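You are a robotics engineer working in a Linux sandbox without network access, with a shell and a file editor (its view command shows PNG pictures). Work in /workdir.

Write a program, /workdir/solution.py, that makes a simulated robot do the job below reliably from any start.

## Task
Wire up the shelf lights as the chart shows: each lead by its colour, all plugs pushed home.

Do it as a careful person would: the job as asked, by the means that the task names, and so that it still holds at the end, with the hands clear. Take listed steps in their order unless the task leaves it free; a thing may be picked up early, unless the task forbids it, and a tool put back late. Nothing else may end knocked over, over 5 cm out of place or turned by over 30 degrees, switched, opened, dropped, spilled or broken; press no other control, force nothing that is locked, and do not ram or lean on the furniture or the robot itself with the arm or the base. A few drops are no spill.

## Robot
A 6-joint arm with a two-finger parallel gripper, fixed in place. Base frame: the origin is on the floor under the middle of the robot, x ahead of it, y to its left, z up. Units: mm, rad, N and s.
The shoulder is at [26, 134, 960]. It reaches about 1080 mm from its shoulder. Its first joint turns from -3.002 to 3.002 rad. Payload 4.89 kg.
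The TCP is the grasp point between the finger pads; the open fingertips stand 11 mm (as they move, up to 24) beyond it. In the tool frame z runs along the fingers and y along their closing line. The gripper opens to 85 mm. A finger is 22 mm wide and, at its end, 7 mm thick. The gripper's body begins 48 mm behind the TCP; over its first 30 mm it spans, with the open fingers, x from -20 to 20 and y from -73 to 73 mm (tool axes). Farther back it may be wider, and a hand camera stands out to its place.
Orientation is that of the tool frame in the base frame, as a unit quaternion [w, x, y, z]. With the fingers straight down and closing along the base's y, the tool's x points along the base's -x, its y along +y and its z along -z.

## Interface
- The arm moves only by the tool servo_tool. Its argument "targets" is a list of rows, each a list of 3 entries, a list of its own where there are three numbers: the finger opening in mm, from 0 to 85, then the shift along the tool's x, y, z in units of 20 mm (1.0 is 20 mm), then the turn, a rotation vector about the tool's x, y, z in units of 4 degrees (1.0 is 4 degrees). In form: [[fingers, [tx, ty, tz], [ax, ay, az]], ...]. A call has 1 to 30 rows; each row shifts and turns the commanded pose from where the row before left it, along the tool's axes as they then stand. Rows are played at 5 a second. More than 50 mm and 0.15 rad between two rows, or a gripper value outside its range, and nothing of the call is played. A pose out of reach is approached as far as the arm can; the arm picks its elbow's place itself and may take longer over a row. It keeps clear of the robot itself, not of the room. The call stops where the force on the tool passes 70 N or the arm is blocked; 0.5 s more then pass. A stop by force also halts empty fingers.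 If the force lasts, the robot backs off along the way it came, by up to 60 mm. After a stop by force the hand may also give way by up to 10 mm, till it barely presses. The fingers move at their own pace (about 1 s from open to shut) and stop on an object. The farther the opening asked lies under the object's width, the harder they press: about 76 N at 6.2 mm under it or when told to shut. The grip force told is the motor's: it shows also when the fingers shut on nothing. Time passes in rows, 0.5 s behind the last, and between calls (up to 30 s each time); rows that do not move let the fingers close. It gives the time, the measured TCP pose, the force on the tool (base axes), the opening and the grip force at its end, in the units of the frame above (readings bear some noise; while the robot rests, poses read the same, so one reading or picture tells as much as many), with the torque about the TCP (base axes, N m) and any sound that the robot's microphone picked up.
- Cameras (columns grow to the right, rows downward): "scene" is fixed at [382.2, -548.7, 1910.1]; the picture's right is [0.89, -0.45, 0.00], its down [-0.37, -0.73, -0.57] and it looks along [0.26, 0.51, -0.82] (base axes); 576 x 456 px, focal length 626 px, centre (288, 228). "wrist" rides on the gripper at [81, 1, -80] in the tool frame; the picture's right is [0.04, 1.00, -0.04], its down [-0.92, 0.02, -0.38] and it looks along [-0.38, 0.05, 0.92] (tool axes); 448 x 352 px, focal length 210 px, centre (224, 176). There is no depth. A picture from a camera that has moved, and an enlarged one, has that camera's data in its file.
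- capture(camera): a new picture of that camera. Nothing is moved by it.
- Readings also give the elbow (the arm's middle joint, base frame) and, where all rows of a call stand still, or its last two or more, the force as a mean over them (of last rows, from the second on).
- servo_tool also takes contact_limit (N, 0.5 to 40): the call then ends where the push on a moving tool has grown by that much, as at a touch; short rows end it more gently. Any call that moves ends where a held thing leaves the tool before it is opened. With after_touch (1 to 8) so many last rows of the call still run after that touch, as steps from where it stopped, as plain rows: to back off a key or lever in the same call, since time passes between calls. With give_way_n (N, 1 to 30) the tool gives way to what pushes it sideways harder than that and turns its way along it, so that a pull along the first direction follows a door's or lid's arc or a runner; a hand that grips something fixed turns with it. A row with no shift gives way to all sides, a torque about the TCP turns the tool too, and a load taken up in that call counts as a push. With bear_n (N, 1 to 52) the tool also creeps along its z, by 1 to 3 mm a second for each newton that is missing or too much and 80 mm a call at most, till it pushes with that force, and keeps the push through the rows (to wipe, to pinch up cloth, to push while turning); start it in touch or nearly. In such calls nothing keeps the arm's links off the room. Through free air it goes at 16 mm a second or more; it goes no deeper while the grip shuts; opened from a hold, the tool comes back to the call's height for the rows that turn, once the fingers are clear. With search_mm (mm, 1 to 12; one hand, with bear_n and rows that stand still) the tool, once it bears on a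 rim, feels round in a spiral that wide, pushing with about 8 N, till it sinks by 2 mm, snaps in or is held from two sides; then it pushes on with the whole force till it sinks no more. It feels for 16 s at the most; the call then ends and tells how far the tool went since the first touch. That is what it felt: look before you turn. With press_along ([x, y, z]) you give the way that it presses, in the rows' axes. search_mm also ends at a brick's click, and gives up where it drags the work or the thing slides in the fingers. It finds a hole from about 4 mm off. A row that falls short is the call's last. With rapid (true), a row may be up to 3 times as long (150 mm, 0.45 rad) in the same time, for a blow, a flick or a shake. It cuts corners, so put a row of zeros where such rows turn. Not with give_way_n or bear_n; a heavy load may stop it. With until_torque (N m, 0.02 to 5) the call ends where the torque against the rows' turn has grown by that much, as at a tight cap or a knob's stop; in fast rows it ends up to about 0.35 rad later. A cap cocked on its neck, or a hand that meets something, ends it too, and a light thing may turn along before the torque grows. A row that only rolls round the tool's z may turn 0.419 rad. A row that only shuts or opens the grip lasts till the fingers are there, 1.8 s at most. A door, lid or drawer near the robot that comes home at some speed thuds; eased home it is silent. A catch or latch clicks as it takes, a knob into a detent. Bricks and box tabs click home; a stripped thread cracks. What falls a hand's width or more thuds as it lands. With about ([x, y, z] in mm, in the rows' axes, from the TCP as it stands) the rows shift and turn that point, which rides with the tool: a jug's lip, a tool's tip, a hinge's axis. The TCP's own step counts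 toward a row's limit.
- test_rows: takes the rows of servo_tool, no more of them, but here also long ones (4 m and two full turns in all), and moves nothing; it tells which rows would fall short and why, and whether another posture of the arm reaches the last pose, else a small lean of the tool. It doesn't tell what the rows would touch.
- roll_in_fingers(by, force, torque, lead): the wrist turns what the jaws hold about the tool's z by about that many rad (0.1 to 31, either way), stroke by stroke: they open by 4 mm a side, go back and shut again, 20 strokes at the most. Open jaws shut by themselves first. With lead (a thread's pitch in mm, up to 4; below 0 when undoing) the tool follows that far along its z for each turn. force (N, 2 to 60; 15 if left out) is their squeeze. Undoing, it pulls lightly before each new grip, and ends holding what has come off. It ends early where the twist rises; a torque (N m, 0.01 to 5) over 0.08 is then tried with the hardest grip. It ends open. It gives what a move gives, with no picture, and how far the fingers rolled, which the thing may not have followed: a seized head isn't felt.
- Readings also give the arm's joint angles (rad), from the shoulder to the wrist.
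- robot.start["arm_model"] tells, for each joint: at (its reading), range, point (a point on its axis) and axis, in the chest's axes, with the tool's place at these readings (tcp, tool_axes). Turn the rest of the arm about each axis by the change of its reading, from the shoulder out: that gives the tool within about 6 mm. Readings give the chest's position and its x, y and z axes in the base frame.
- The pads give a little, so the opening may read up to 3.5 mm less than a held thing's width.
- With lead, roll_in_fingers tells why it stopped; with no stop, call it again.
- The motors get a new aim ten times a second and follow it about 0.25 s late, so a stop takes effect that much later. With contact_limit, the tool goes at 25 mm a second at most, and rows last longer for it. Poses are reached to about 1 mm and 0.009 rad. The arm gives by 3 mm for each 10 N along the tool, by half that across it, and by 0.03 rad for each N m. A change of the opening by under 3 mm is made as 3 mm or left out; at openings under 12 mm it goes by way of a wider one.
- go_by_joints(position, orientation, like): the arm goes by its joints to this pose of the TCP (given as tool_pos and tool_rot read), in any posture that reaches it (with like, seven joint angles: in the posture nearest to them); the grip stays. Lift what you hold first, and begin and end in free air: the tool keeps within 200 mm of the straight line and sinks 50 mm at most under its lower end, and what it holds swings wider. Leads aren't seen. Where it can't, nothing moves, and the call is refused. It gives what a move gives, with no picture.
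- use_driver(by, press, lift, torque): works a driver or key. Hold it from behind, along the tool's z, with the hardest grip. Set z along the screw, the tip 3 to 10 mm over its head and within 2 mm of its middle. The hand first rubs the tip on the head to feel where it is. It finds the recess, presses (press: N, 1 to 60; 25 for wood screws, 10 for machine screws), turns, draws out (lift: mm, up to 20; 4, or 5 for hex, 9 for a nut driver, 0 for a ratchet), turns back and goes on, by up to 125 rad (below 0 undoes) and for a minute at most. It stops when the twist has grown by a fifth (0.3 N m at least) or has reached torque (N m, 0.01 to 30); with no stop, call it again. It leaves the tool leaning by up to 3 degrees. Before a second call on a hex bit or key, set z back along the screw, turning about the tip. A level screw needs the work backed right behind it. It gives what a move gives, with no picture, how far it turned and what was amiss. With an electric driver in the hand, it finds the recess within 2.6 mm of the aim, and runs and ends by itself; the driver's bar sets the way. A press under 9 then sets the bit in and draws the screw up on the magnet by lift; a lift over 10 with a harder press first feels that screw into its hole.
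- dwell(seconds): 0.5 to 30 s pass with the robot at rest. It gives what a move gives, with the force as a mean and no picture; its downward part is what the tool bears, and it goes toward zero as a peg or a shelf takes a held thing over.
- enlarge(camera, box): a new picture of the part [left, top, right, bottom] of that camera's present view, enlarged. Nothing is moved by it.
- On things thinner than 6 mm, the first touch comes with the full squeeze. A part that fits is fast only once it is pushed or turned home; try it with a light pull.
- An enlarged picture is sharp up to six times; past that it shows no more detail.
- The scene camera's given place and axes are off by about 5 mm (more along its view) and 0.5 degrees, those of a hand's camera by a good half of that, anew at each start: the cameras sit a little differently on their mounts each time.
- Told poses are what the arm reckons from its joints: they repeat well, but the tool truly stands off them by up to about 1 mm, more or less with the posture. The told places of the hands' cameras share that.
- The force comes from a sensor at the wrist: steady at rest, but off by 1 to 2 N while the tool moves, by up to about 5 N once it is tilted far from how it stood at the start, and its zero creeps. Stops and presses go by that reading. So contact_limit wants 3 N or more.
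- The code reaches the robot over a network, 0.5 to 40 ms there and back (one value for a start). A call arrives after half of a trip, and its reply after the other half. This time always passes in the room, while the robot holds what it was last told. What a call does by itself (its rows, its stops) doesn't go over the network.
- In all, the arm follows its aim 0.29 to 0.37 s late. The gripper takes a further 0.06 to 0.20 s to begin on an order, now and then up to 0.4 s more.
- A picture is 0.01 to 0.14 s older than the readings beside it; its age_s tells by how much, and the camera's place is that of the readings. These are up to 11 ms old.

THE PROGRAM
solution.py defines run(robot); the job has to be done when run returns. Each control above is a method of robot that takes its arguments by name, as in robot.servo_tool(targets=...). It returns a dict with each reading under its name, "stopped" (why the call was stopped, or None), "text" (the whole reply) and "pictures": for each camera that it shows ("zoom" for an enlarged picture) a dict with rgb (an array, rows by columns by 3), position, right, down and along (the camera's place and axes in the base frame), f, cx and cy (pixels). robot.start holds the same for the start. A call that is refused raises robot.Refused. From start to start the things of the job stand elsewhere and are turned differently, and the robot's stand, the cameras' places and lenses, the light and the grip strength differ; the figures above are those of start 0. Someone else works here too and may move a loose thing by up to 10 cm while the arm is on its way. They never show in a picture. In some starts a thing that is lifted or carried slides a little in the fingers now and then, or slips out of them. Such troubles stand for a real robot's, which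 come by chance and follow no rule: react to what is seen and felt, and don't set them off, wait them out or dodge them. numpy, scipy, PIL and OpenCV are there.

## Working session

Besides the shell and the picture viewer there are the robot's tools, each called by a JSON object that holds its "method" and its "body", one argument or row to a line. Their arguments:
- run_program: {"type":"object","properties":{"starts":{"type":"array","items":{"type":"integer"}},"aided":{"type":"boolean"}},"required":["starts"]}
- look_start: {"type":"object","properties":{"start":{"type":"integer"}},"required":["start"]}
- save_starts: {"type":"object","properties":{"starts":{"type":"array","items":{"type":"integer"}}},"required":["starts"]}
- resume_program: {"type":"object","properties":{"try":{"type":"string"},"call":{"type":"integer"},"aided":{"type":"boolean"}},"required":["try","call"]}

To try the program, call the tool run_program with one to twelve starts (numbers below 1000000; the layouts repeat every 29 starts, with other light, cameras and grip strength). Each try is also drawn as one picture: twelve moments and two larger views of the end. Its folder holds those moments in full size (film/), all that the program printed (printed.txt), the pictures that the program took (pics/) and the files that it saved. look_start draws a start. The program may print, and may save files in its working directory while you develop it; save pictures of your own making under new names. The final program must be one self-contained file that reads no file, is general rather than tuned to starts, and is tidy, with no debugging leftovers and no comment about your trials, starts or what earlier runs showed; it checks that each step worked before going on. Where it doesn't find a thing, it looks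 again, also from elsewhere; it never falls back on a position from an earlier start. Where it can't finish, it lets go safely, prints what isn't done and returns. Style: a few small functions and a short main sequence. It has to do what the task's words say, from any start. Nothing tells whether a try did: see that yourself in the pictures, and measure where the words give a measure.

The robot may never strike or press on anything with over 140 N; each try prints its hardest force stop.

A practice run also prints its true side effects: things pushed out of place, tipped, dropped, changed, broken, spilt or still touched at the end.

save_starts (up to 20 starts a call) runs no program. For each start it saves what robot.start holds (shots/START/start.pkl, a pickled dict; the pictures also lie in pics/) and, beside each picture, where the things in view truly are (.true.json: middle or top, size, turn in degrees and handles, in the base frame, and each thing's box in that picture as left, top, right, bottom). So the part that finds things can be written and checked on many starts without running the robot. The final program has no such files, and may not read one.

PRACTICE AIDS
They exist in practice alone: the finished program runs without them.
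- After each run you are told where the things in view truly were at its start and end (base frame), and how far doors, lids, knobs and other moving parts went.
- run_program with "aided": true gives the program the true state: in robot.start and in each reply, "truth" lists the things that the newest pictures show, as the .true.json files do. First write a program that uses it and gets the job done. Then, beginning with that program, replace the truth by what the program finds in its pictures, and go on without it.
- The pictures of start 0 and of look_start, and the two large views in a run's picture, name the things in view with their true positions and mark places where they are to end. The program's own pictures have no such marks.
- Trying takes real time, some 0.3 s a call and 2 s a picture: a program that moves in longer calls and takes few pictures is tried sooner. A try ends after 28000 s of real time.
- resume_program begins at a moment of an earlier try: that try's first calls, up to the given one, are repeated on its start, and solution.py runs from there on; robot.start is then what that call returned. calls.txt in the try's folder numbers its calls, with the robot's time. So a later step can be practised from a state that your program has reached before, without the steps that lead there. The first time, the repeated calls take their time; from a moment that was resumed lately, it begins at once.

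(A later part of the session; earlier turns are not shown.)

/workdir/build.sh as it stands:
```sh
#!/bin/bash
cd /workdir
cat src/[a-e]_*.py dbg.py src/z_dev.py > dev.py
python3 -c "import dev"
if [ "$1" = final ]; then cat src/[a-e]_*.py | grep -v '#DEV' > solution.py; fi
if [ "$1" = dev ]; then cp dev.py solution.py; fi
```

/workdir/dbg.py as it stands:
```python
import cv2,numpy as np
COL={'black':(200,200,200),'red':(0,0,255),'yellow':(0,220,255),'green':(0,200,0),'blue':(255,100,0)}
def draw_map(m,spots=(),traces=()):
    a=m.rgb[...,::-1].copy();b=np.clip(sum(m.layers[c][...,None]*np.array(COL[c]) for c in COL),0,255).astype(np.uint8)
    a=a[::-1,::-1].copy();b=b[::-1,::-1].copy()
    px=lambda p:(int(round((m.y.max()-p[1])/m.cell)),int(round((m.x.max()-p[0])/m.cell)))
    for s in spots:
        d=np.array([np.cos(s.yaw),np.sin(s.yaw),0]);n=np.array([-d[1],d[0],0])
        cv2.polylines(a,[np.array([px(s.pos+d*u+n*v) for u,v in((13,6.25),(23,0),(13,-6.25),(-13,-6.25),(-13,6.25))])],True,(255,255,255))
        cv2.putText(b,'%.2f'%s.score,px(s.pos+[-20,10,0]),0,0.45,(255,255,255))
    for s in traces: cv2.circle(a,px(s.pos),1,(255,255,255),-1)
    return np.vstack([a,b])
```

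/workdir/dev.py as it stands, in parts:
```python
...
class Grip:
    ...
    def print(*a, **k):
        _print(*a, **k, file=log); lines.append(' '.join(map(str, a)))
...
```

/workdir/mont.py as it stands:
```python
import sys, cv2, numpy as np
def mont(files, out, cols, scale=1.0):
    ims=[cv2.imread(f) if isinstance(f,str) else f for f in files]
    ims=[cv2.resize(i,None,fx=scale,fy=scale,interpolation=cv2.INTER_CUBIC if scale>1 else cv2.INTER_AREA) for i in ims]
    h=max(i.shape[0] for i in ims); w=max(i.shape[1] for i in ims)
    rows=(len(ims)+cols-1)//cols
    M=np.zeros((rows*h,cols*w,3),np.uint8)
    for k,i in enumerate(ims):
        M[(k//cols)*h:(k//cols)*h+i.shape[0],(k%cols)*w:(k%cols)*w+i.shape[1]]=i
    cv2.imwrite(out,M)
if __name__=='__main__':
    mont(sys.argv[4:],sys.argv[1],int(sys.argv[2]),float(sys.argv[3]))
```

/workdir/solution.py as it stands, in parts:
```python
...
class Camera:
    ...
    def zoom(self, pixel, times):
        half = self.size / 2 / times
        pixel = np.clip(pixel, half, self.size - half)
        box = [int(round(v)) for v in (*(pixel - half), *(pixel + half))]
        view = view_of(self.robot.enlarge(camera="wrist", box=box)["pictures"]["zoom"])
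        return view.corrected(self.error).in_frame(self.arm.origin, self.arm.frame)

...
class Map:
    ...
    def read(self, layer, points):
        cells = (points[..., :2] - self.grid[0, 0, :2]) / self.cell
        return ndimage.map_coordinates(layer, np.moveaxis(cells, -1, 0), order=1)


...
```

{"method": "run_program", "body": {
  "starts": [320016,320015,320025,320009,310020,320005]
}}

```text
start 320016: the program ran to its end; ended at 1159 s after 598 calls; force stops 0; side effects: none; picture: runs/060_start320016/film.png
truly, at the start (base frame, mm): black lead middle [672.0, -82.0, 737.0]; black plug middle [658.0, 58.0, 740.0], turned 150.0 degrees; black plug middle [692.0, -220.0, 740.0], turned 23.0 degrees; red lead middle [743.0, -8.0, 741.0]; red plug middle [798.0, 115.0, 741.0], turned -138.0 degrees; red plug middle [779.0, -96.0, 741.0], turned -2.0 degrees; yellow lead middle [692.0, 429.0, 737.0]; yellow plug middle [723.0, 596.0, 740.0], turned -27.0 degrees; yellow plug middle [735.0, 258.0, 740.0], turned 18.0 degrees; green lead middle [763.0, 69.0, 737.0]; green plug middle [785.0, 269.0, 740.0], turned 2.0 degrees; green plug middle [741.0, -131.0, 740.0], turned 0.0 degrees; blue lead middle [745.0, 345.0, 737.0]; blue plug middle [776.0, 554.0, 740.0], turned -26.0 degrees; blue plug middle [705.0, 143.0, 740.0], turned -38.0 degrees
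truly, at the end (base frame, mm): black lead middle [772.0, 495.0, 758.0]; black plug middle [851.0, 534.0, 769.0], turned 83.0 degrees; black plug middle [843.0, 445.0, 769.0], turned 140.0 degrees; red lead middle [761.0, 361.0, 759.0]; red plug middle [839.0, 401.0, 769.0], turned 25.0 degrees; red plug middle [831.0, 310.0, 769.0], turned -116.0 degrees; yellow lead middle [733.0, 170.0, 754.0]; yellow plug middle [826.0, 262.0, 769.0], turned -86.0 degrees; yellow plug middle [808.0, 65.0, 769.0], turned 172.0 degrees; green lead middle [729.0, 98.0, 751.0]; green plug middle [822.0, 220.0, 769.0], turned 76.0 degrees; green plug middle [799.0, -35.0, 769.0], turned -141.0 degrees; blue lead middle [724.0, 31.0, 749.0]; blue plug middle [819.0, 177.0, 769.0], turned 19.0 degrees; wiring chart middle [1059.0, 118.0, 865.0], turned -88.0 degrees
All ten plugs are home. failed steps 0 aside 5

start 320015: the program ran to its end; ended at 1157 s after 617 calls; force stops 0; side effects: none; picture: runs/060_start320015/film.png
truly, at the start (base frame, mm): black lead middle [644.0, -41.0, 747.0]; black plug middle [663.0, 98.0, 750.0], turned 165.0 degrees; black plug middle [615.0, -179.0, 750.0], turned -9.0 degrees; red lead middle [737.0, -3.0, 749.0]; red plug middle [794.0, 123.0, 751.0], turned -109.0 degrees; red plug middle [732.0, -140.0, 750.0], turned -171.0 degrees; yellow lead middle [781.0, 397.0, 747.0]; yellow plug middle [773.0, 572.0, 750.0], turned -164.0 degrees; yellow plug middle [759.0, 218.0, 750.0], turned 46.0 degrees; green lead middle [707.0, 179.0, 747.0]; green plug middle [711.0, 367.0, 750.0], turned 164.0 degrees; green plug middle [783.0, 0.0, 750.0], turned 28.0 degrees; blue lead middle [694.0, 492.0, 747.0];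 blue plug middle [658.0, 709.0, 750.0], turned 8.0 degrees; blue plug middle [677.0, 290.0, 751.0], turned 135.0 degrees
truly, at the end (base frame, mm): black lead middle [754.0, 532.0, 771.0]; black plug middle [833.0, 574.0, 779.0], turned 86.0 degrees; black plug middle [826.0, 485.0, 779.0], turned -84.0 degrees; red lead middle [744.0, 397.0, 770.0]; red plug middle [823.0, 441.0, 779.0], turned -21.0 degrees; red plug middle [816.0, 349.0, 779.0], turned -95.0 degrees; yellow lead middle [721.0, 208.0, 764.0]; yellow plug middle [813.0, 302.0, 779.0], turned -95.0 degrees; yellow plug middle [798.0, 104.0, 779.0], turned 104.0 degrees; green lead middle [719.0, 142.0, 760.0]; green plug middle [810.0, 260.0, 779.0], turned -83.0 degrees; green plug middle [791.0, 4.0, 779.0], turned 103.0 degrees; blue lead middle [714.0, 65.0, 762.0]; blue plug middle [807.0, 217.0, 779.0], turned -93.0 degrees; blue plug middle [784.0, -95.0, 779.0], turned -115.0 degrees; wiring chart middle [1062.0, 144.0, 878.0], turned -85.0 degrees
All ten plugs are home. failed steps 0 aside 6

start 320025: the program ran to its end; ended at 1263 s after 703 calls; force stops 0; side effects: none; picture: runs/060_start320025/film.png
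truly, at the start (base frame, mm): black lead middle [524.0, 32.0, 747.0]; black plug middle [513.0, 172.0, 750.0], turned 9.0 degrees; black plug middle [533.0, -109.0, 750.0], turned 9.0 degrees; red lead middle [564.0, 16.0, 747.0]; red plug middle [593.0, 141.0, 750.0], turned -32.0 degrees; red plug middle [631.0, -75.0, 750.0], turned -119.0 degrees; yellow lead middle [500.0, 498.0, 748.0]; yellow plug middle [500.0, 652.0, 750.0], turned -175.0 degrees; yellow plug middle [551.0, 339.0, 750.0], turned 1.0 degrees; green lead middle [535.0, 258.0, 747.0]; green plug middle [513.0, 456.0, 751.0], turned 49.0 degrees; green plug middle [488.0, 84.0, 751.0], turned -71.0 degrees; blue lead middle [482.0, 505.0, 747.0]; blue plug middle [463.0, 725.0, 750.0], turned 10.0 degrees; blue plug middle [506.0, 286.0, 750.0], turned 156.0 degrees
truly, at the end (base frame, mm): black lead middle [521.0, 626.0, 773.0]; black plug middle [591.0, 669.0, 779.0], turned -41.0 degrees; black plug middle [601.0, 581.0, 779.0], turned -83.0 degrees; red lead middle [546.0, 491.0, 776.0]; red plug middle [606.0, 537.0, 779.0], turned -84.0 degrees; red plug middle [618.0, 447.0, 779.0], turned -79.0 degrees; yellow lead middle [552.0, 290.0, 763.0]; yellow plug middle [624.0, 399.0, 779.0], turned -86.0 degrees; yellow plug middle [648.0, 202.0, 779.0], turned 145.0 degrees; green lead middle [561.0, 224.0, 761.0]; green plug middle [629.0, 357.0, 779.0], turned -84.0 degrees; green plug middle [660.0, 103.0, 779.0], turned 169.0 degrees; blue lead middle [572.0, 149.0, 760.0]; blue plug middle [634.0, 314.0, 779.0], turned -97.0 degrees; blue plug middle [672.0, 4.0, 779.0], turned 83.0 degrees
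All ten plugs are home. failed steps 2 aside 6

start 320009: the program ran to its end; ended at 1188 s after 594 calls; force stops 0; side effects: none; picture: runs/060_start320009/film.png
truly, at the start (base frame, mm): black lead middle [513.0, 84.0, 746.0]; black plug middle [498.0, 224.0, 750.0], turned 173.0 degrees; black plug middle [520.0, -58.0, 750.0], turned 5.0 degrees; red lead middle [604.0, 32.0, 746.0]; red plug middle [595.0, 171.0, 750.0], turned -161.0 degrees; red plug middle [613.0, -109.0, 750.0], turned 11.0 degrees; yellow lead middle [658.0, 442.0, 746.0]; yellow plug middle [665.0, 615.0, 750.0], turned -15.0 degrees; yellow plug middle [676.0, 265.0, 750.0], turned 178.0 degrees; green lead middle [615.0, 385.0, 746.0]; green plug middle [594.0, 585.0, 750.0], turned 14.0 degrees; green plug middle [638.0, 184.0, 750.0], turned 95.0 degrees; blue lead middle [563.0, 549.0, 746.0]; blue plug middle [637.0, 755.0, 750.0], turned -31.0 degrees; blue plug middle [537.0, 333.0, 750.0], turned -168.0 degrees
truly, at the end (base frame, mm): black lead middle [622.0, 654.0, 769.0]; black plug middle [701.0, 698.0, 779.0], turned 87.0 degrees; black plug middle [695.0, 611.0, 779.0], turned -114.0 degrees; red lead middle [613.0, 525.0, 768.0]; red plug middle [692.0, 566.0, 779.0], turned 44.0 degrees; red plug middle [686.0, 478.0, 779.0], turned -95.0 degrees; yellow lead middle [593.0, 329.0, 763.0]; yellow plug middle [683.0, 428.0, 779.0], turned -92.0 degrees; yellow plug middle [669.0, 230.0, 779.0], turned 154.0 degrees; green lead middle [588.0, 264.0, 760.0]; green plug middle [680.0, 384.0, 779.0], turned -96.0 degrees; green plug middle [663.0, 130.0, 779.0], turned 88.0 degrees; blue lead middle [583.0, 193.0, 759.0]; blue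 plug middle [677.0, 340.0, 779.0], turned -95.0 degrees; blue plug middle [656.0, 30.0, 779.0], turned -161.0 degrees; wiring chart middle [957.0, 331.0, 884.0], turned -85.0 degrees
All ten plugs are home. failed steps 0 aside 3

start 310020: the program ran to its end; ended at 1892 s after 970 calls; force stops 0; side effects: none; picture: runs/060_start310020/film.png
truly, at the start (base frame, mm): black lead middle [524.0, 32.0, 747.0]; black plug middle [513.0, 173.0, 750.0], turned 9.0 degrees; black plug middle [533.0, -109.0, 750.0], turned 9.0 degrees; red lead middle [564.0, 16.0, 747.0]; red plug middle [594.0, 142.0, 750.0], turned -31.0 degrees; red plug middle [631.0, -77.0, 750.0], turned -120.0 degrees; yellow lead middle [503.0, 505.0, 748.0]; yellow plug middle [483.0, 675.0, 750.0], turned -149.0 degrees; yellow plug middle [553.0, 336.0, 750.0], turned 6.0 degrees; green lead middle [534.0, 258.0, 747.0]; green plug middle [512.0, 456.0, 750.0], turned 9.0 degrees; green plug middle [489.0, 81.0, 750.0], turned -89.0 degrees; blue lead middle [482.0, 505.0, 747.0]; blue plug middle [462.0, 726.0, 750.0], turned 10.0 degrees; blue plug middle [506.0, 286.0, 750.0], turned 165.0 degrees
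truly, at the end (base frame, mm): black lead middle [521.0, 620.0, 770.0]; black plug middle [590.0, 670.0, 779.0], turned -48.0 degrees; black plug middle [601.0, 581.0, 779.0], turned -79.0 degrees; red lead middle [548.0, 485.0, 766.0]; red plug middle [606.0, 538.0, 779.0], turned 14.0 degrees; red plug middle [617.0, 447.0, 780.0], turned -83.0 degrees; yellow lead middle [552.0, 290.0, 764.0]; yellow plug middle [623.0, 399.0, 779.0], turned -84.0 degrees; yellow plug middle [648.0, 202.0, 779.0], turned -160.0 degrees; green lead middle [562.0, 221.0, 761.0]; green plug middle [628.0, 357.0, 780.0], turned -90.0 degrees; green plug middle [660.0, 103.0, 779.0], turned 170.0 degrees; blue lead middle [572.0, 150.0, 760.0]; blue plug middle [634.0, 314.0, 779.0], turned 51.0 degrees; blue plug middle [672.0, 4.0, 779.0], turned -177.0 degrees
All ten plugs are home. failed steps 3 aside 12

start 320005: the program ran to its end; ended at 1170 s after 598 calls; force stops 0; side effects: none; picture: runs/060_start320005/film.png
truly, at the start (base frame, mm): black lead middle [465.0, 51.0, 749.0]; black plug middle [474.0, 188.0, 753.0], turned -5.0 degrees; black plug middle [506.0, -67.0, 753.0], turned -138.0 degrees; red lead middle [628.0, 71.0, 750.0]; red plug middle [600.0, 206.0, 753.0], turned -151.0 degrees; red plug middle [627.0, -69.0, 753.0], turned -9.0 degrees; yellow lead middle [495.0, 506.0, 749.0]; yellow plug middle [514.0, 679.0, 753.0], turned -21.0 degrees; yellow plug middle [524.0, 329.0, 753.0], turned 9.0 degrees; green lead middle [544.0, 236.0, 749.0]; green plug middle [612.0, 410.0, 753.0], turned -38.0 degrees; green plug middle [573.0, 44.0, 753.0], turned -162.0 degrees; blue lead middle [437.0, 629.0, 749.0]; blue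 plug middle [478.0, 828.0, 753.0], turned -48.0 degrees; blue plug middle [498.0, 423.0, 753.0], turned -149.0 degrees
truly, at the end (base frame, mm): black lead middle [546.0, 650.0, 773.0]; black plug middle [618.0, 704.0, 782.0], turned -33.0 degrees; black plug middle [623.0, 616.0, 782.0], turned -92.0 degrees; red lead middle [552.0, 522.0, 772.0]; red plug middle [625.0, 571.0, 782.0], turned -26.0 degrees; red plug middle [629.0, 481.0, 782.0], turned -48.0 degrees; yellow lead middle [552.0, 328.0, 766.0]; yellow plug middle [632.0, 432.0, 782.0], turned -81.0 degrees; yellow plug middle [642.0, 234.0, 782.0], turned 135.0 degrees; green lead middle [557.0, 258.0, 763.0]; green plug middle [634.0, 389.0, 782.0], turned -83.0 degrees; green plug middle [647.0, 134.0, 782.0], turned -114.0 degrees; blue lead middle [561.0, 185.0, 762.0]; blue plug middle [636.0, 346.0, 782.0], turned -60.0 degrees; blue plug middle [652.0, 34.0, 782.0], turned 146.0 degrees
All ten plugs are home. failed steps 0 aside 4
```

```bash
cd /workdir && python3 - <<'EOF'
import numpy as np,glob,re
D={
16:[(851,534),(843,445),(839,401),(831,310),(826,262),(822,220),(819,177),(808,65),(799,-35)],
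15:[(833,574),(826,485),(823,441),(816,349),(813,302),(810,260),(807,217),(798,104),(791,4),(784,-95)],
25:[(591,669),(601,581),(606,537),(618,447),(624,399),(629,357),(634,314),(648,202),(660,103),(672,4)],
9:[(701,698),(695,611),(692,566),(686,478),(683,428),(680,384),(677,340),(669,230),(663,130),(656,30)],
310020:[(590,670),(601,581),(606,538),(617,447),(623,399),(628,357),(634,314),(648,202),(660,103),(672,4)],
5:[(618,704),(623,616),(625,571),(629,481),(632,432),(634,389),(636,346),(642,234),(647,134),(652,34)]}
np.set_printoptions(precision=1,suppress=True,linewidth=150)
for k,p in D.items():
    p=np.array(p,float); c=p-p.mean(0); u,s,vt=np.linalg.svd(c); n=vt[1]*np.sign(vt[1][0])
    print(k,c@n)
for R in sorted(glob.glob('runs/060_*')):
    t=open(R+'/log.txt').read()
    F=np.array([[float(x) for x in m.split()] for m in re.findall(r'seating \S+ \[(.*?)\]',t)])
    print(R,len(F)//3,'push',-F[2::3,0],'side',np.abs(F[:,1:]).max(0),'again',t.count('again '),re.findall(r'FAILED.*|The loose.*',t))
EOF
./build.sh final; grep -c DEV solution.py; awk 'length>120' solution.py; diff solution.py final_v11.py
```

```text
16 [-0.1  0.   0.   0.4 -0.2 -0.4  0.6 -0.2 -0. ]
15 [ 0.2 -0.3 -0.  -0.3  0.1  0.2  0.3 -0.4 -0.1  0.2]
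25 [ 0.5 -0.3 -0.7  0.2  0.3  0.2 -0.1  0.2  0.  -0.1]
9 [ 0.1 -0.1 -0.1 -0.1  0.2  0.2  0.1 -0.5  0.2 -0. ]
310020 [ 0.2  0.2 -0.1 -0.3 -0.3 -0.5  0.2  0.4  0.1 -0.1]
5 [-0.2  0.4  0.1 -0.4  0.1 -0.1 -0.2  0.1  0.1  0. ]
runs/060_start310020 12 push [55.  52.7 48.1 46.  52.8 48.8 40.2 52.9 48.1 46.1 47.3 49. ] side [4.3 5.7] again 0 ['FAILED could not be gripped', 'FAILED could not be gripped', 'The loose plug of the red lead cannot be taken; laying the lead out anew.', 'The loose plug of the red lead cannot be taken; laying the lead out anew.', 'FAILED could not be gripped']
runs/060_start320005 10 push [26.1 22.9 23.1 26.5 25.7 20.1 30.9 25.8 28.1 28.7] side [4.6 4.1] again 0 []
runs/060_start320009 10 push [40.7 39.6 50.2 35.2 40.4 47.1 33.8 39.7 40.5 32.3] side [6.7 4.7] again 1 []
runs/060_start320015 10 push [41.4 37.9 27.2 34.2 31.9 34.9 32.8 32.6 30.3 37.4] side [7.2 6. ] again 0 []
runs/060_start320016 10 push [30.2 31.1 29.4 29.3 29.1 29.6 29.  27.8 28.4 27.7] side [7.8 4.6] again 0 []
runs/060_start320025 10 push [34.1 38.  58.  32.3 40.2 49.9 45.3 33.4 40.  48.9] side [4.5 6.4] again 0 ['FAILED could not be gripped', 'FAILED could not be gripped']
0
857d856
< SEATING_PUSH = 18.0  # added to the push at the snap, which comes just before the plug bottoms
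974c973
<     """Push harder step by step till the plug snaps in, seat it and ease off. One that jams is rocked about its pin."""
---
>     """Push harder step by step till the plug snaps in, then ease off. One that jams is rocked about its pin."""
984,986d982
<         seating = min(SEATING_PUSH - arm.force[0], HARDEST_PUSH)
<         for _ in range(3):
<             arm.move(arm.pos + force_step(arm, seating), step=1.5)
```

```bash
cd /workdir && cp solution.py final_v12.py && cp -r src src_v12 && grep -n "open(\|pickle\|truth\|DEV" solution.py; python3 -c "import solution" && echo ok
```

```text
ok
```

{"method": "run_program", "body": {
  "starts": [330000,330001,330002,330003,330004,330005,330006,330007,330008,330009,330010,330011]
}}

```text
start 330000: the program ran to its end; ended at 1138 s after 557 calls; force stops 0; side effects: none; picture: runs/061_start330000/film.png
truly, at the start (base frame, mm): black lead middle [687.0, 258.0, 735.0]; black plug middle [669.0, 396.0, 738.0], turned -177.0 degrees; black plug middle [722.0, 130.0, 738.0], turned 20.0 degrees; red lead middle [639.0, 211.0, 735.0]; red plug middle [636.0, 351.0, 738.0], turned -168.0 degrees; red plug middle [641.0, 72.0, 738.0], turned 17.0 degrees; yellow lead middle [593.0, 678.0, 734.0]; yellow plug middle [589.0, 857.0, 738.0], turned 48.0 degrees; yellow plug middle [627.0, 501.0, 738.0], turned 17.0 degrees; green lead middle [676.0, 456.0, 739.0]; green plug middle [642.0, 652.0, 738.0], turned -176.0 degrees; green plug middle [730.0, 283.0, 794.0], turned 101.0 degrees; blue lead middle [532.0, 598.0, 734.0]; blue plug middle [502.0, 810.0, 738.0], turned 30.0 degrees; blue plug middle [535.0, 385.0, 738.0], turned -151.0 degrees
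truly, at the end (base frame, mm): black lead middle [581.0, 747.0, 758.0]; black plug middle [646.0, 808.0, 767.0], turned 97.0 degrees; black plug middle [657.0, 720.0, 767.0], turned -78.0 degrees; red lead middle [593.0, 623.0, 759.0]; red plug middle [663.0, 676.0, 767.0], turned 96.0 degrees; red plug middle [674.0, 586.0, 767.0], turned -77.0 degrees; yellow lead middle [610.0, 429.0, 756.0]; yellow plug middle [680.0, 538.0, 767.0], turned 97.0 degrees; yellow plug middle [706.0, 341.0, 767.0], turned 97.0 degrees; green lead middle [620.0, 360.0, 748.0]; green plug middle [686.0, 496.0, 767.0], turned -77.0 degrees; green plug middle [718.0, 242.0, 767.0], turned 100.0 degrees; blue lead middle [630.0, 291.0, 747.0]; blue plug middle [691.0, 454.0, 767.0], turned -79.0 degrees; blue plug middle [731.0, 143.0, 767.0], turned -98.0 degrees
All ten plugs are home.

start 330001: the program ran to its end; ended at 1217 s after 633 calls; force stops 0; side effects: none; picture: runs/061_start330001/film.png
truly, at the start (base frame, mm): black lead middle [524.0, 32.0, 747.0]; black plug middle [513.0, 173.0, 750.0], turned 9.0 degrees; black plug middle [533.0, -109.0, 750.0], turned 9.0 degrees; red lead middle [564.0, 17.0, 747.0]; red plug middle [593.0, 142.0, 750.0], turned -32.0 degrees; red plug middle [631.0, -76.0, 750.0], turned -120.0 degrees; yellow lead middle [500.0, 499.0, 748.0]; yellow plug middle [498.0, 656.0, 751.0], turned -169.0 degrees; yellow plug middle [550.0, 339.0, 750.0], turned 1.0 degrees; green lead middle [535.0, 258.0, 747.0]; green plug middle [513.0, 456.0, 751.0], turned 49.0 degrees; green plug middle [488.0, 83.0, 751.0], turned -73.0 degrees; blue lead middle [482.0, 505.0, 747.0]; blue plug middle [462.0, 726.0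, 750.0], turned 10.0 degrees; blue plug middle [506.0, 286.0, 750.0], turned 153.0 degrees
truly, at the end (base frame, mm): black lead middle [521.0, 626.0, 770.0]; black plug middle [590.0, 670.0, 779.0], turned -48.0 degrees; black plug middle [601.0, 582.0, 779.0], turned -79.0 degrees; red lead middle [546.0, 498.0, 775.0]; red plug middle [606.0, 538.0, 779.0], turned -65.0 degrees; red plug middle [617.0, 447.0, 779.0], turned 59.0 degrees; yellow lead middle [551.0, 290.0, 765.0]; yellow plug middle [623.0, 399.0, 780.0], turned -95.0 degrees; yellow plug middle [647.0, 202.0, 779.0], turned 93.0 degrees; green lead middle [563.0, 221.0, 761.0]; green plug middle [628.0, 357.0, 780.0], turned -118.0 degrees; green plug middle [660.0, 103.0, 779.0], turned 162.0 degrees; blue lead middle [571.0, 149.0, 762.0]; blue plug middle [634.0, 314.0, 779.0], turned -62.0 degrees; blue plug middle [672.0, 4.0, 779.0], turned -114.0 degrees
All ten plugs are home.

start 330002: the program ran to its end; ended at 1100 s after 546 calls; force stops 0; side effects: none; picture: runs/061_start330002/film.png
truly, at the start (base frame, mm): black lead middle [543.0, 52.0, 751.0]; black plug middle [508.0, 188.0, 754.0], turned -169.0 degrees; black plug middle [563.0, -87.0, 754.0], turned 10.0 degrees; red lead middle [621.0, 79.0, 751.0]; red plug middle [575.0, 208.0, 754.0], turned -168.0 degrees; red plug middle [640.0, -48.0, 754.0], turned -23.0 degrees; yellow lead middle [670.0, 453.0, 751.0]; yellow plug middle [644.0, 630.0, 754.0], turned 16.0 degrees; yellow plug middle [681.0, 278.0, 754.0], turned -171.0 degrees; green lead middle [608.0, 220.0, 752.0]; green plug middle [571.0, 414.0, 754.0], turned 33.0 degrees; green plug middle [659.0, 35.0, 754.0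], turned -130.0 degrees; blue lead middle [546.0, 500.0, 750.0]; blue plug middle [565.0, 720.0, 754.0], turned 1.0 degrees; blue plug middle [531.0, 280.0, 754.0], turned 160.0 degrees
truly, at the end (base frame, mm): black lead middle [632.0, 612.0, 774.0]; black plug middle [710.0, 655.0, 783.0], turned 82.0 degrees; black plug middle [705.0, 567.0, 783.0], turned -124.0 degrees; red lead middle [630.0, 466.0, 773.0]; red plug middle [703.0, 523.0, 782.0], turned -48.0 degrees; red plug middle [697.0, 431.0, 782.0], turned 104.0 degrees; yellow lead middle [605.0, 293.0, 768.0]; yellow plug middle [694.0, 383.0, 783.0], turned -81.0 degrees; yellow plug middle [683.0, 185.0, 782.0], turned -150.0 degrees; green lead middle [602.0, 220.0, 764.0]; green plug middle [692.0, 341.0, 782.0], turned -21.0 degrees; green plug middle [677.0, 86.0, 783.0], turned 124.0 degrees; blue lead middle [598.0, 146.0, 765.0]; blue plug middle [689.0, 299.0, 783.0], turned -81.0 degrees; blue plug middle [671.0, -14.0, 783.0], turned -111.0 degrees; wiring chart middle [944.0, 419.0, 878.0], turned -84.0 degrees
All ten plugs are home.

start 330003: the program ran to its end; ended at 1311 s after 629 calls; force stops 0; side effects: none; picture: runs/061_start330003/film.png
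truly, at the start (base frame, mm): black lead middle [483.0, 160.0, 750.0]; black plug middle [444.0, 293.0, 753.0], turned 39.0 degrees; black plug middle [523.0, 32.0, 753.0], turned -146.0 degrees; red lead middle [594.0, 262.0, 750.0]; red plug middle [577.0, 402.0, 753.0], turned 9.0 degrees; red plug middle [606.0, 121.0, 753.0], turned -178.0 degrees; yellow lead middle [504.0, 579.0, 755.0]; yellow plug middle [509.0, 752.0, 753.0], turned 172.0 degrees; yellow plug middle [572.0, 437.0, 754.0], turned 36.0 degrees; green lead middle [540.0, 398.0, 750.0]; green plug middle [539.0, 598.0, 753.0], turned 0.0 degrees; green plug middle [563.0, 199.0, 753.0], turned 172.0 degrees; blue lead middle [414.0, 663.0, 750.0]; blue plug middle [361.0, 853.0, 753.0], turned -7.0 degrees; blue plug middle [481.0, 490.0, 753.0], turned -18.0 degrees
truly, at the end (base frame, mm): black lead middle [436.0, 760.0, 770.0]; black plug middle [501.0, 816.0, 782.0], turned 90.0 degrees; black plug middle [520.0, 729.0, 782.0], turned -79.0 degrees; red lead middle [467.0, 622.0, 774.0]; red plug middle [530.0, 686.0, 782.0], turned -60.0 degrees; red plug middle [550.0, 597.0, 782.0], turned -78.0 degrees; yellow lead middle [505.0, 427.0, 768.0]; yellow plug middle [560.0, 550.0, 782.0], turned -78.0 degrees; yellow plug middle [603.0, 356.0, 782.0], turned 104.0 degrees; green lead middle [518.0, 372.0, 763.0]; green plug middle [569.0, 508.0, 781.0], turned 31.0 degrees; green plug middle [625.0, 259.0, 782.0], turned 107.0 degrees; blue lead middle [532.0, 299.0, 762.0]; blue plug middle [579.0, 467.0, 782.0], turned -61.0 degrees; blue plug middle [646.0, 161.0, 782.0], turned -127.0 degrees; wiring chart middle [810.0, 543.0, 883.0], turned -81.0 degrees
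All ten plugs are home.

start 330004: the program ran to its end; ended at 1017 s after 532 calls; force stops 0; side effects: none; picture: runs/061_start330004/film.png
truly, at the start (base frame, mm): black lead middle [552.0, 5.0, 736.0]; black plug middle [517.0, 139.0, 740.0], turned -166.0 degrees; black plug middle [540.0, -133.0, 740.0], turned -14.0 degrees; red lead middle [615.0, -24.0, 736.0]; red plug middle [610.0, 114.0, 740.0], turned -167.0 degrees; red plug middle [583.0, -161.0, 740.0], turned -14.0 degrees; yellow lead middle [545.0, 407.0, 736.0]; yellow plug middle [608.0, 562.0, 740.0], turned -45.0 degrees; yellow plug middle [594.0, 261.0, 740.0], turned 53.0 degrees; green lead middle [461.0, 293.0, 736.0]; green plug middle [469.0, 474.0, 740.0], turned -21.0 degrees; green plug middle [566.0, 135.0, 740.0], turned -133.0 degrees; blue lead middle [563.0, 484.0, 737.0]; blue plug middle [507.0, 694.0, 740.0], turned -154.0 degrees; blue plug middle [617.0, 272.0, 740.0], turned 22.0 degrees
truly, at the end (base frame, mm): black lead middle [549.0, 555.0, 759.0]; black plug middle [621.0, 609.0, 768.0], turned 13.0 degrees; black plug middle [626.0, 521.0, 768.0], turned -99.0 degrees; red lead middle [556.0, 425.0, 759.0]; red plug middle [629.0, 476.0, 768.0], turned 49.0 degrees; red plug middle [634.0, 386.0, 768.0], turned -96.0 degrees; yellow lead middle [560.0, 226.0, 754.0]; yellow plug middle [637.0, 337.0, 768.0], turned -28.0 degrees; yellow plug middle [648.0, 139.0, 768.0], turned 151.0 degrees; green lead middle [563.0, 166.0, 749.0]; green plug middle [639.0, 295.0, 768.0], turned -34.0 degrees; green plug middle [653.0, 39.0, 768.0], turned -160.0 degrees; blue lead middle [565.0, 87.0, 752.0]; blue plug middle [641.0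, 251.0, 769.0], turned -70.0 degrees; blue plug middle [659.0, -60.0, 768.0], turned 106.0 degrees; wiring chart middle [909.0, 286.0, 857.0], turned -96.0 degrees
The green lead caught on something; looking again.
All ten plugs are home.

start 330005: the program ran to its end; ended at 1152 s after 559 calls; force stops 0; side effects: none; picture: runs/061_start330005/film.png
truly, at the start (base frame, mm): black lead middle [584.0, 23.0, 753.0]; black plug middle [510.0, 142.0, 756.0], turned -152.0 degrees; black plug middle [636.0, -107.0, 756.0], turned 26.0 degrees; red lead middle [645.0, 94.0, 753.0]; red plug middle [629.0, 234.0, 756.0], turned 176.0 degrees; red plug middle [670.0, -44.0, 756.0], turned 1.0 degrees; yellow lead middle [593.0, 490.0, 752.0]; yellow plug middle [557.0, 667.0, 756.0], turned -168.0 degrees; yellow plug middle [613.0, 314.0, 756.0], turned -13.0 degrees; green lead middle [562.0, 387.0, 752.0]; green plug middle [547.0, 584.0, 756.0], turned -164.0 degrees; green plug middle [574.0, 199.0, 756.0], turned 16.0 degrees; blue lead middle [530.0, 482.0, 753.0]; blue plug middle [476.0, 697.0, 756.0], turned 19.0 degrees; blue plug middle [590.0, 268.0, 756.0], turned -105.0 degrees
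truly, at the end (base frame, mm): black lead middle [521.0, 617.0, 778.0]; black plug middle [589.0, 675.0, 785.0], turned 43.0 degrees; black plug middle [602.0, 589.0, 785.0], turned -78.0 degrees; red lead middle [544.0, 481.0, 775.0]; red plug middle [610.0, 544.0, 785.0], turned 92.0 degrees; red plug middle [624.0, 456.0, 785.0], turned -84.0 degrees; yellow lead middle [565.0, 291.0, 768.0]; yellow plug middle [631.0, 407.0, 785.0], turned -47.0 degrees; yellow plug middle [663.0, 211.0, 785.0], turned 105.0 degrees; green lead middle [583.0, 223.0, 767.0]; green plug middle [638.0, 364.0, 785.0], turned -78.0 degrees; green plug middle [679.0, 112.0, 785.0], turned 104.0 degrees; blue lead middle [588.0, 155.0, 765.0]; blue plug middle [645.0, 321.0, 785.0], turned -67.0 degrees; blue plug middle [694.0, 14.0, 785.0], turned -129.0 degrees; wiring chart middle [900.0, 410.0, 880.0], turned -92.0 degrees
All ten plugs are home.

start 330006: the program ran to its end; ended at 1357 s after 667 calls; force stops 0; side effects: none; picture: runs/061_start330006/film.png
truly, at the start (base frame, mm): black lead middle [579.0, 0.0, 733.0]; black plug middle [612.0, 133.0, 736.0], turned -24.0 degrees; black plug middle [618.0, -126.0, 736.0], turned -146.0 degrees; red lead middle [707.0, 24.0, 733.0]; red plug middle [740.0, 146.0, 736.0], turned -175.0 degrees; red plug middle [597.0, -37.0, 736.0], turned -94.0 degrees; yellow lead middle [829.0, 490.0, 733.0]; yellow plug middle [874.0, 664.0, 736.0], turned 152.0 degrees; yellow plug middle [807.0, 312.0, 736.0], turned -11.0 degrees; green lead middle [704.0, 247.0, 733.0]; green plug middle [710.0, 449.0, 736.0], turned -2.0 degrees; green plug middle [695.0, 46.0, 736.0], turned 177.0 degrees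; blue lead middle [780.0, 438.0, 733.0]; blue plug middle [842.0, 651.0, 736.0], turned -11.0 degrees; blue plug middle [722.0, 225.0, 736.0], turned 152.0 degrees
truly, at the end (base frame, mm): black lead middle [793.0, 537.0, 757.0]; black plug middle [858.0, 483.0, 766.0], turned -100.0 degrees; red lead middle [763.0, 405.0, 755.0]; red plug middle [848.0, 439.0, 765.0], turned 59.0 degrees; red plug middle [828.0, 351.0, 765.0], turned 107.0 degrees; yellow lead middle [718.0, 204.0, 753.0]; yellow plug middle [817.0, 303.0, 766.0], turned 96.0 degrees; yellow plug middle [772.0, 110.0, 766.0], turned -37.0 degrees; green lead middle [697.0, 157.0, 746.0]; green plug middle [807.0, 262.0, 765.0], turned -83.0 degrees; green plug middle [750.0, 13.0, 765.0], turned -149.0 degrees; blue lead middle [693.0, 98.0, 750.0]; blue plug middle [797.0, 220.0, 765.0], turned -67.0 degrees; blue plug middle [727.0, -84.0, 765.0], turned -114.0 degrees
All ten plugs are home.

start 330007: the program ran to its end; ended at 1131 s after 575 calls; force stops 0; side effects: none; picture: runs/061_start330007/film.png
truly, at the start (base frame, mm): black lead middle [674.0, -213.0, 742.0]; black plug middle [714.0, -79.0, 745.0], turned -23.0 degrees; black plug middle [696.0, -343.0, 745.0], turned -151.0 degrees; red lead middle [714.0, -136.0, 742.0]; red plug middle [722.0, 1.0, 745.0], turned 14.0 degrees; red plug middle [700.0, -275.0, 745.0], turned 2.0 degrees; yellow lead middle [757.0, 293.0, 742.0]; yellow plug middle [817.0, 457.0, 745.0], turned -33.0 degrees; yellow plug middle [743.0, 116.0, 745.0], turned 172.0 degrees; green lead middle [678.0, 211.0, 742.0]; green plug middle [741.0, 402.0, 745.0], turned -17.0 degrees; green plug middle [640.0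, 14.0, 745.0], turned 177.0 degrees; blue lead middle [674.0, 335.0, 741.0]; blue plug middle [708.0, 552.0, 745.0], turned -13.0 degrees; blue plug middle [610.0, 127.0, 745.0], turned 153.0 degrees
truly, at the end (base frame, mm): black lead middle [765.0, 432.0, 768.0]; black plug middle [850.0, 470.0, 775.0], turned -84.0 degrees; black plug middle [834.0, 384.0, 775.0], turned -98.0 degrees; red lead middle [741.0, 304.0, 766.0]; red plug middle [826.0, 339.0, 775.0], turned -108.0 degrees; red plug middle [809.0, 252.0, 775.0], turned -92.0 degrees; yellow lead middle [698.0, 123.0, 758.0]; yellow plug middle [800.0, 203.0, 775.0], turned -101.0 degrees; yellow plug middle [763.0, 8.0, 775.0], turned -101.0 degrees; green lead middle [686.0, 54.0, 757.0]; green plug middle [792.0, 160.0, 775.0], turned -82.0 degrees; green plug middle [745.0, -90.0, 775.0], turned -108.0 degrees; blue lead middle [674.0, -19.0, 755.0]; blue plug middle [784.0, 117.0, 775.0], turned -114.0 degrees; blue plug middle [726.0, -189.0, 775.0], turned -164.0 degrees; wiring chart middle [1057.0, 55.0, 872.0], turned -105.0 degrees
All ten plugs are home.

start 330008: the program ran to its end; ended at 1079 s after 558 calls; force stops 0; side effects: none; picture: runs/061_start330008/film.png
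truly, at the start (base frame, mm): black lead middle [475.0, 249.0, 742.0]; black plug middle [435.0, 384.0, 745.0], turned -168.0 degrees; black plug middle [513.0, 113.0, 745.0], turned 20.0 degrees; red lead middle [514.0, 344.0, 742.0]; red plug middle [523.0, 484.0, 745.0], turned 173.0 degrees; red plug middle [501.0, 204.0, 745.0], turned 0.0 degrees; yellow lead middle [423.0, 784.0, 742.0]; yellow plug middle [450.0, 949.0, 745.0], turned 155.0 degrees; yellow plug middle [492.0, 641.0, 746.0], turned 31.0 degrees; green lead middle [506.0, 499.0, 742.0]; green plug middle [510.0, 700.0, 745.0], turned 4.0 degrees; green plug middle [539.0, 305.0, 746.0], turned -118.0 degrees; blue lead middle [355.0, 647.0, 741.0]; blue plug middle [345.0, 864.0, 745.0], turned -166.0 degrees; blue plug middle [410.0, 448.0, 745.0], turned 60.0 degrees
truly, at the end (base frame, mm): black lead middle [422.0, 825.0, 766.0]; black plug middle [485.0, 887.0, 774.0], turned 101.0 degrees; black plug middle [504.0, 800.0, 774.0], turned -77.0 degrees; red lead middle [450.0, 692.0, 765.0]; red plug middle [513.0, 757.0, 774.0], turned 32.0 degrees; red plug middle [532.0, 667.0, 774.0], turned -79.0 degrees; yellow lead middle [484.0, 499.0, 760.0]; yellow plug middle [543.0, 620.0, 774.0], turned -58.0 degrees; yellow plug middle [584.0, 426.0, 774.0], turned 104.0 degrees; green lead middle [496.0, 438.0, 756.0]; green plug middle [551.0, 579.0, 774.0], turned -62.0 degrees; green plug middle [605.0, 329.0, 774.0], turned -139.0 degrees; blue lead middle [512.0, 370.0, 757.0]; blue plug middle [560.0, 538.0, 774.0], turned -65.0 degrees; blue plug middle [626.0, 231.0, 774.0], turned 112.0 degrees
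All ten plugs are home.

start 330009: the program ran to its end; ended at 1105 s after 571 calls; force stops 0; side effects: none; picture: runs/061_start330009/film.png
truly, at the start (base frame, mm): black lead middle [586.0, 125.0, 747.0]; black plug middle [528.0, 251.0, 751.0], turned -138.0 degrees; black plug middle [612.0, -10.0, 751.0], turned -10.0 degrees; red lead middle [664.0, 158.0, 747.0]; red plug middle [605.0, 273.0, 750.0], turned -122.0 degrees; red plug middle [668.0, 19.0, 750.0], turned 1.0 degrees; yellow lead middle [633.0, 632.0, 747.0]; yellow plug middle [674.0, 798.0, 750.0], turned -27.0 degrees; yellow plug middle [631.0, 466.0, 750.0], turned 179.0 degrees; green lead middle [594.0, 515.0, 748.0]; green plug middle [589.0, 715.0, 750.0], turned 173.0 degrees; green plug middle [606.0, 314.0, 750.0], turned 7.0 degrees; blue lead middle [583.0, 626.0, 749.0]; blue plug middle [536.0, 836.0, 751.0], turned -148.0 degrees; blue plug middle [588.0, 420.0, 751.0], turned -24.0 degrees
truly, at the end (base frame, mm): black lead middle [628.0, 702.0, 771.0]; black plug middle [703.0, 750.0, 779.0], turned 89.0 degrees; black plug middle [702.0, 661.0, 780.0], turned 0.0 degrees; red lead middle [626.0, 569.0, 769.0]; red plug middle [702.0, 618.0, 779.0], turned 89.0 degrees; red plug middle [701.0, 526.0, 779.0], turned -87.0 degrees; yellow lead middle [618.0, 378.0, 763.0]; yellow plug middle [700.0, 478.0, 779.0], turned -92.0 degrees; yellow plug middle [699.0, 280.0, 779.0], turned -119.0 degrees; green lead middle [616.0, 310.0, 761.0]; green plug middle [700.0, 435.0, 779.0], turned -125.0 degrees; green plug middle [698.0, 180.0, 779.0], turned -125.0 degrees; blue lead middle [625.0, 231.0, 760.0]; blue plug middle [700.0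, 393.0, 780.0], turned 146.0 degrees; blue plug middle [697.0, 80.0, 779.0], turned 89.0 degrees; wiring chart middle [924.0, 291.0, 875.0], turned -88.0 degrees
All ten plugs are home.

start 330010: the program ran to its end; ended at 1182 s after 589 calls; force stops 0; side effects: none; picture: runs/061_start330010/film.png
truly, at the start (base frame, mm): black lead middle [460.0, 52.0, 749.0]; black plug middle [473.0, 187.0, 753.0], turned -4.0 degrees; black plug middle [504.0, -54.0, 753.0], turned -124.0 degrees; red lead middle [632.0, 69.0, 750.0]; red plug middle [601.0, 202.0, 753.0], turned -144.0 degrees; red plug middle [630.0, -70.0, 753.0], turned -10.0 degrees; yellow lead middle [495.0, 519.0, 749.0]; yellow plug middle [514.0, 688.0, 753.0], turned -27.0 degrees; yellow plug middle [515.0, 346.0, 753.0], turned -8.0 degrees; green lead middle [544.0, 236.0, 749.0]; green plug middle [612.0, 410.0, 753.0], turned -39.0 degrees; green plug middle [572.0, 44.0, 753.0], turned -163.0 degrees; blue lead middle [437.0, 629.0, 749.0]; blue plug middle [478.0, 828.0, 753.0], turned -50.0 degrees; blue plug middle [507.0, 429.0, 753.0], turned -139.0 degrees
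truly, at the end (base frame, mm): black lead middle [546.0, 649.0, 774.0]; black plug middle [618.0, 704.0, 782.0], turned -85.0 degrees; black plug middle [623.0, 616.0, 782.0], turned -85.0 degrees; red lead middle [567.0, 522.0, 778.0]; red plug middle [625.0, 571.0, 782.0], turned 81.0 degrees; red plug middle [629.0, 481.0, 782.0], turned 91.0 degrees; yellow lead middle [552.0, 327.0, 766.0]; yellow plug middle [632.0, 432.0, 782.0], turned -87.0 degrees; yellow plug middle [642.0, 234.0, 782.0], turned 97.0 degrees; green lead middle [557.0, 259.0, 763.0]; green plug middle [634.0, 389.0, 782.0], turned 86.0 degrees; green plug middle [647.0, 134.0, 782.0], turned -101.0 degrees; blue lead middle [561.0, 185.0, 762.0]; blue plug middle [636.0, 346.0, 782.0], turned -57.0 degrees; blue plug middle [652.0, 34.0, 782.0], turned -117.0 degrees
The red lead could not be gripped; looking again.
All ten plugs are home.

start 330011: the program ran to its end; ended at 1074 s after 560 calls; force stops 0; side effects: none; picture: runs/061_start330011/film.png
truly, at the start (base frame, mm): black lead middle [524.0, 246.0, 741.0]; black plug middle [452.0, 360.0, 744.0], turned 26.0 degrees; black plug middle [562.0, 116.0, 744.0], turned -178.0 degrees; red lead middle [573.0, 287.0, 741.0]; red plug middle [485.0, 378.0, 744.0], turned 46.0 degrees; red plug middle [617.0, 160.0, 744.0], turned -170.0 degrees; yellow lead middle [505.0, 657.0, 740.0]; yellow plug middle [456.0, 826.0, 744.0], turned 44.0 degrees; yellow plug middle [533.0, 479.0, 744.0], turned 20.0 degrees; green lead middle [512.0, 428.0, 741.0]; green plug middle [453.0, 610.0, 744.0], turned 4.0 degrees; green plug middle [614.0, 265.0, 744.0], turned 178.0 degrees; blue lead middle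 [338.0, 703.0, 738.0]; blue plug middle [401.0, 884.0, 744.0], turned -47.0 degrees; blue plug middle [434.0, 536.0, 744.0], turned -129.0 degrees; wiring chart middle [828.0, 556.0, 863.0], turned -80.0 degrees
truly, at the end (base frame, mm): black lead middle [489.0, 744.0, 758.0]; black plug middle [506.0, 820.0, 772.0], turned 101.0 degrees; black plug middle [529.0, 733.0, 772.0], turned 105.0 degrees; red lead middle [488.0, 613.0, 763.0]; red plug middle [540.0, 691.0, 772.0], turned -62.0 degrees; red plug middle [564.0, 601.0, 772.0], turned -75.0 degrees; yellow lead middle [521.0, 437.0, 757.0]; yellow plug middle [576.0, 556.0, 772.0], turned -90.0 degrees; yellow plug middle [627.0, 364.0, 772.0], turned -165.0 degrees; green lead middle [544.0, 369.0, 754.0]; green plug middle [587.0, 515.0, 772.0], turned -77.0 degrees; green plug middle [653.0, 268.0, 772.0], turned -79.0 degrees; blue lead middle [560.0, 302.0, 754.0]; blue plug middle [598.0, 475.0, 772.0], turned -74.0 degrees; blue plug middle [678.0, 171.0, 772.0], turned -152.0 degrees; wiring chart middle [828.0, 556.0, 863.0], turned -80.0 degrees
All ten plugs are home.
```

```bash
cd /workdir && cmp solution.py final_v12.py && python3 - <<'EOF'
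import numpy as np,glob,cv2
from mont import mont
D={
0:[(646,808),(657,720),(663,676),(674,586),(680,538),(686,496),(691,454),(706,341),(718,242),(731,143)],
1:[(590,670),(601,582),(606,538),(617,447),(623,399),(628,357),(634,314),(647,202),(660,103),(672,4)],
2:[(710,655),(705,567),(703,523),(697,431),(694,383),(692,341),(689,299),(683,185),(677,86),(671,-14)],
3:[(501,816),(520,729),(530,686),(550,597),(560,550),(569,508),(579,467),(603,356),(625,259),(646,161)],
4:[(621,609),(626,521),(629,476),(634,386),(637,337),(639,295),(641,251),(648,139),(653,39),(659,-60)],
5:[(589,675),(602,589),(610,544),(624,456),(631,407),(638,364),(645,321),(663,211),(679,112),(694,14)],
6:[(858,483),(848,439),(828,351),(817,303),(807,262),(797,220),(772,110),(750,13),(727,-84)],
7:[(850,470),(834,384),(826,339),(809,252),(800,203),(792,160),(784,117),(763,8),(745,-90),(726,-189)],
8:[(485,887),(504,800),(513,757),(532,667),(543,620),(551,579),(560,538),(584,426),(605,329),(626,231)],
9:[(703,750),(702,661),(702,618),(701,526),(700,478),(700,435),(700,393),(699,280),(698,180),(697,80)],
10:[(618,704),(623,616),(625,571),(629,481),(632,432),(634,389),(636,346),(642,234),(647,134),(652,34)],
11:[(506,820),(529,733),(540,691),(564,601),(576,556),(587,515),(598,475),(627,364),(653,268),(678,171)]}
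np.set_printoptions(precision=1,suppress=True,linewidth=150)
for k,p in D.items():
    p=np.array(p,float); c=p-p.mean(0); u,s,vt=np.linalg.svd(c)
    print(k,np.abs(c@vt[1]).max().round(1), np.abs((p-p[-1])@vt[0]).round())
mont(sorted(glob.glob('runs/061_start330006/pics/*zoom.png'))[-10:]+sorted(glob.glob('runs/061_start330011/pics/*zoom.png'))[-10:-8],'v/a.png',4,0.85)
EOF
```

```text
0 0.4 [670. 582. 537. 447. 398. 356. 314. 200. 100.   0.]
1 0.5 [671. 582. 538. 446. 398. 356. 312. 200. 100.   0.]
2 0.5 [670. 582. 538. 446. 398. 356. 314. 199. 100.   0.]
3 0.5 [671. 582. 538. 446. 398. 355. 313. 200. 100.   0.]
4 0.4 [670. 582. 537. 447. 398. 356. 312. 199.  99.   0.]
5 0.5 [669. 582. 537. 448. 398. 354. 311. 199.  99.   0.]
6 0.4 [582. 537. 447. 397. 355. 312. 199. 100.   0.]
7 0.4 [671. 583. 537. 449. 399. 355. 311. 200. 101.   0.]
8 0.5 [671. 582. 538. 446. 398. 356. 314. 199. 100.   0.]
9 0.5 [670. 581. 538. 446. 398. 355. 313. 200. 100.   0.]
10 0.4 [671. 583. 538. 448. 399. 355. 312. 200. 100.   0.]
11 0.4 [671. 581. 538. 445. 398. 356. 314. 200. 100.   0.]
```

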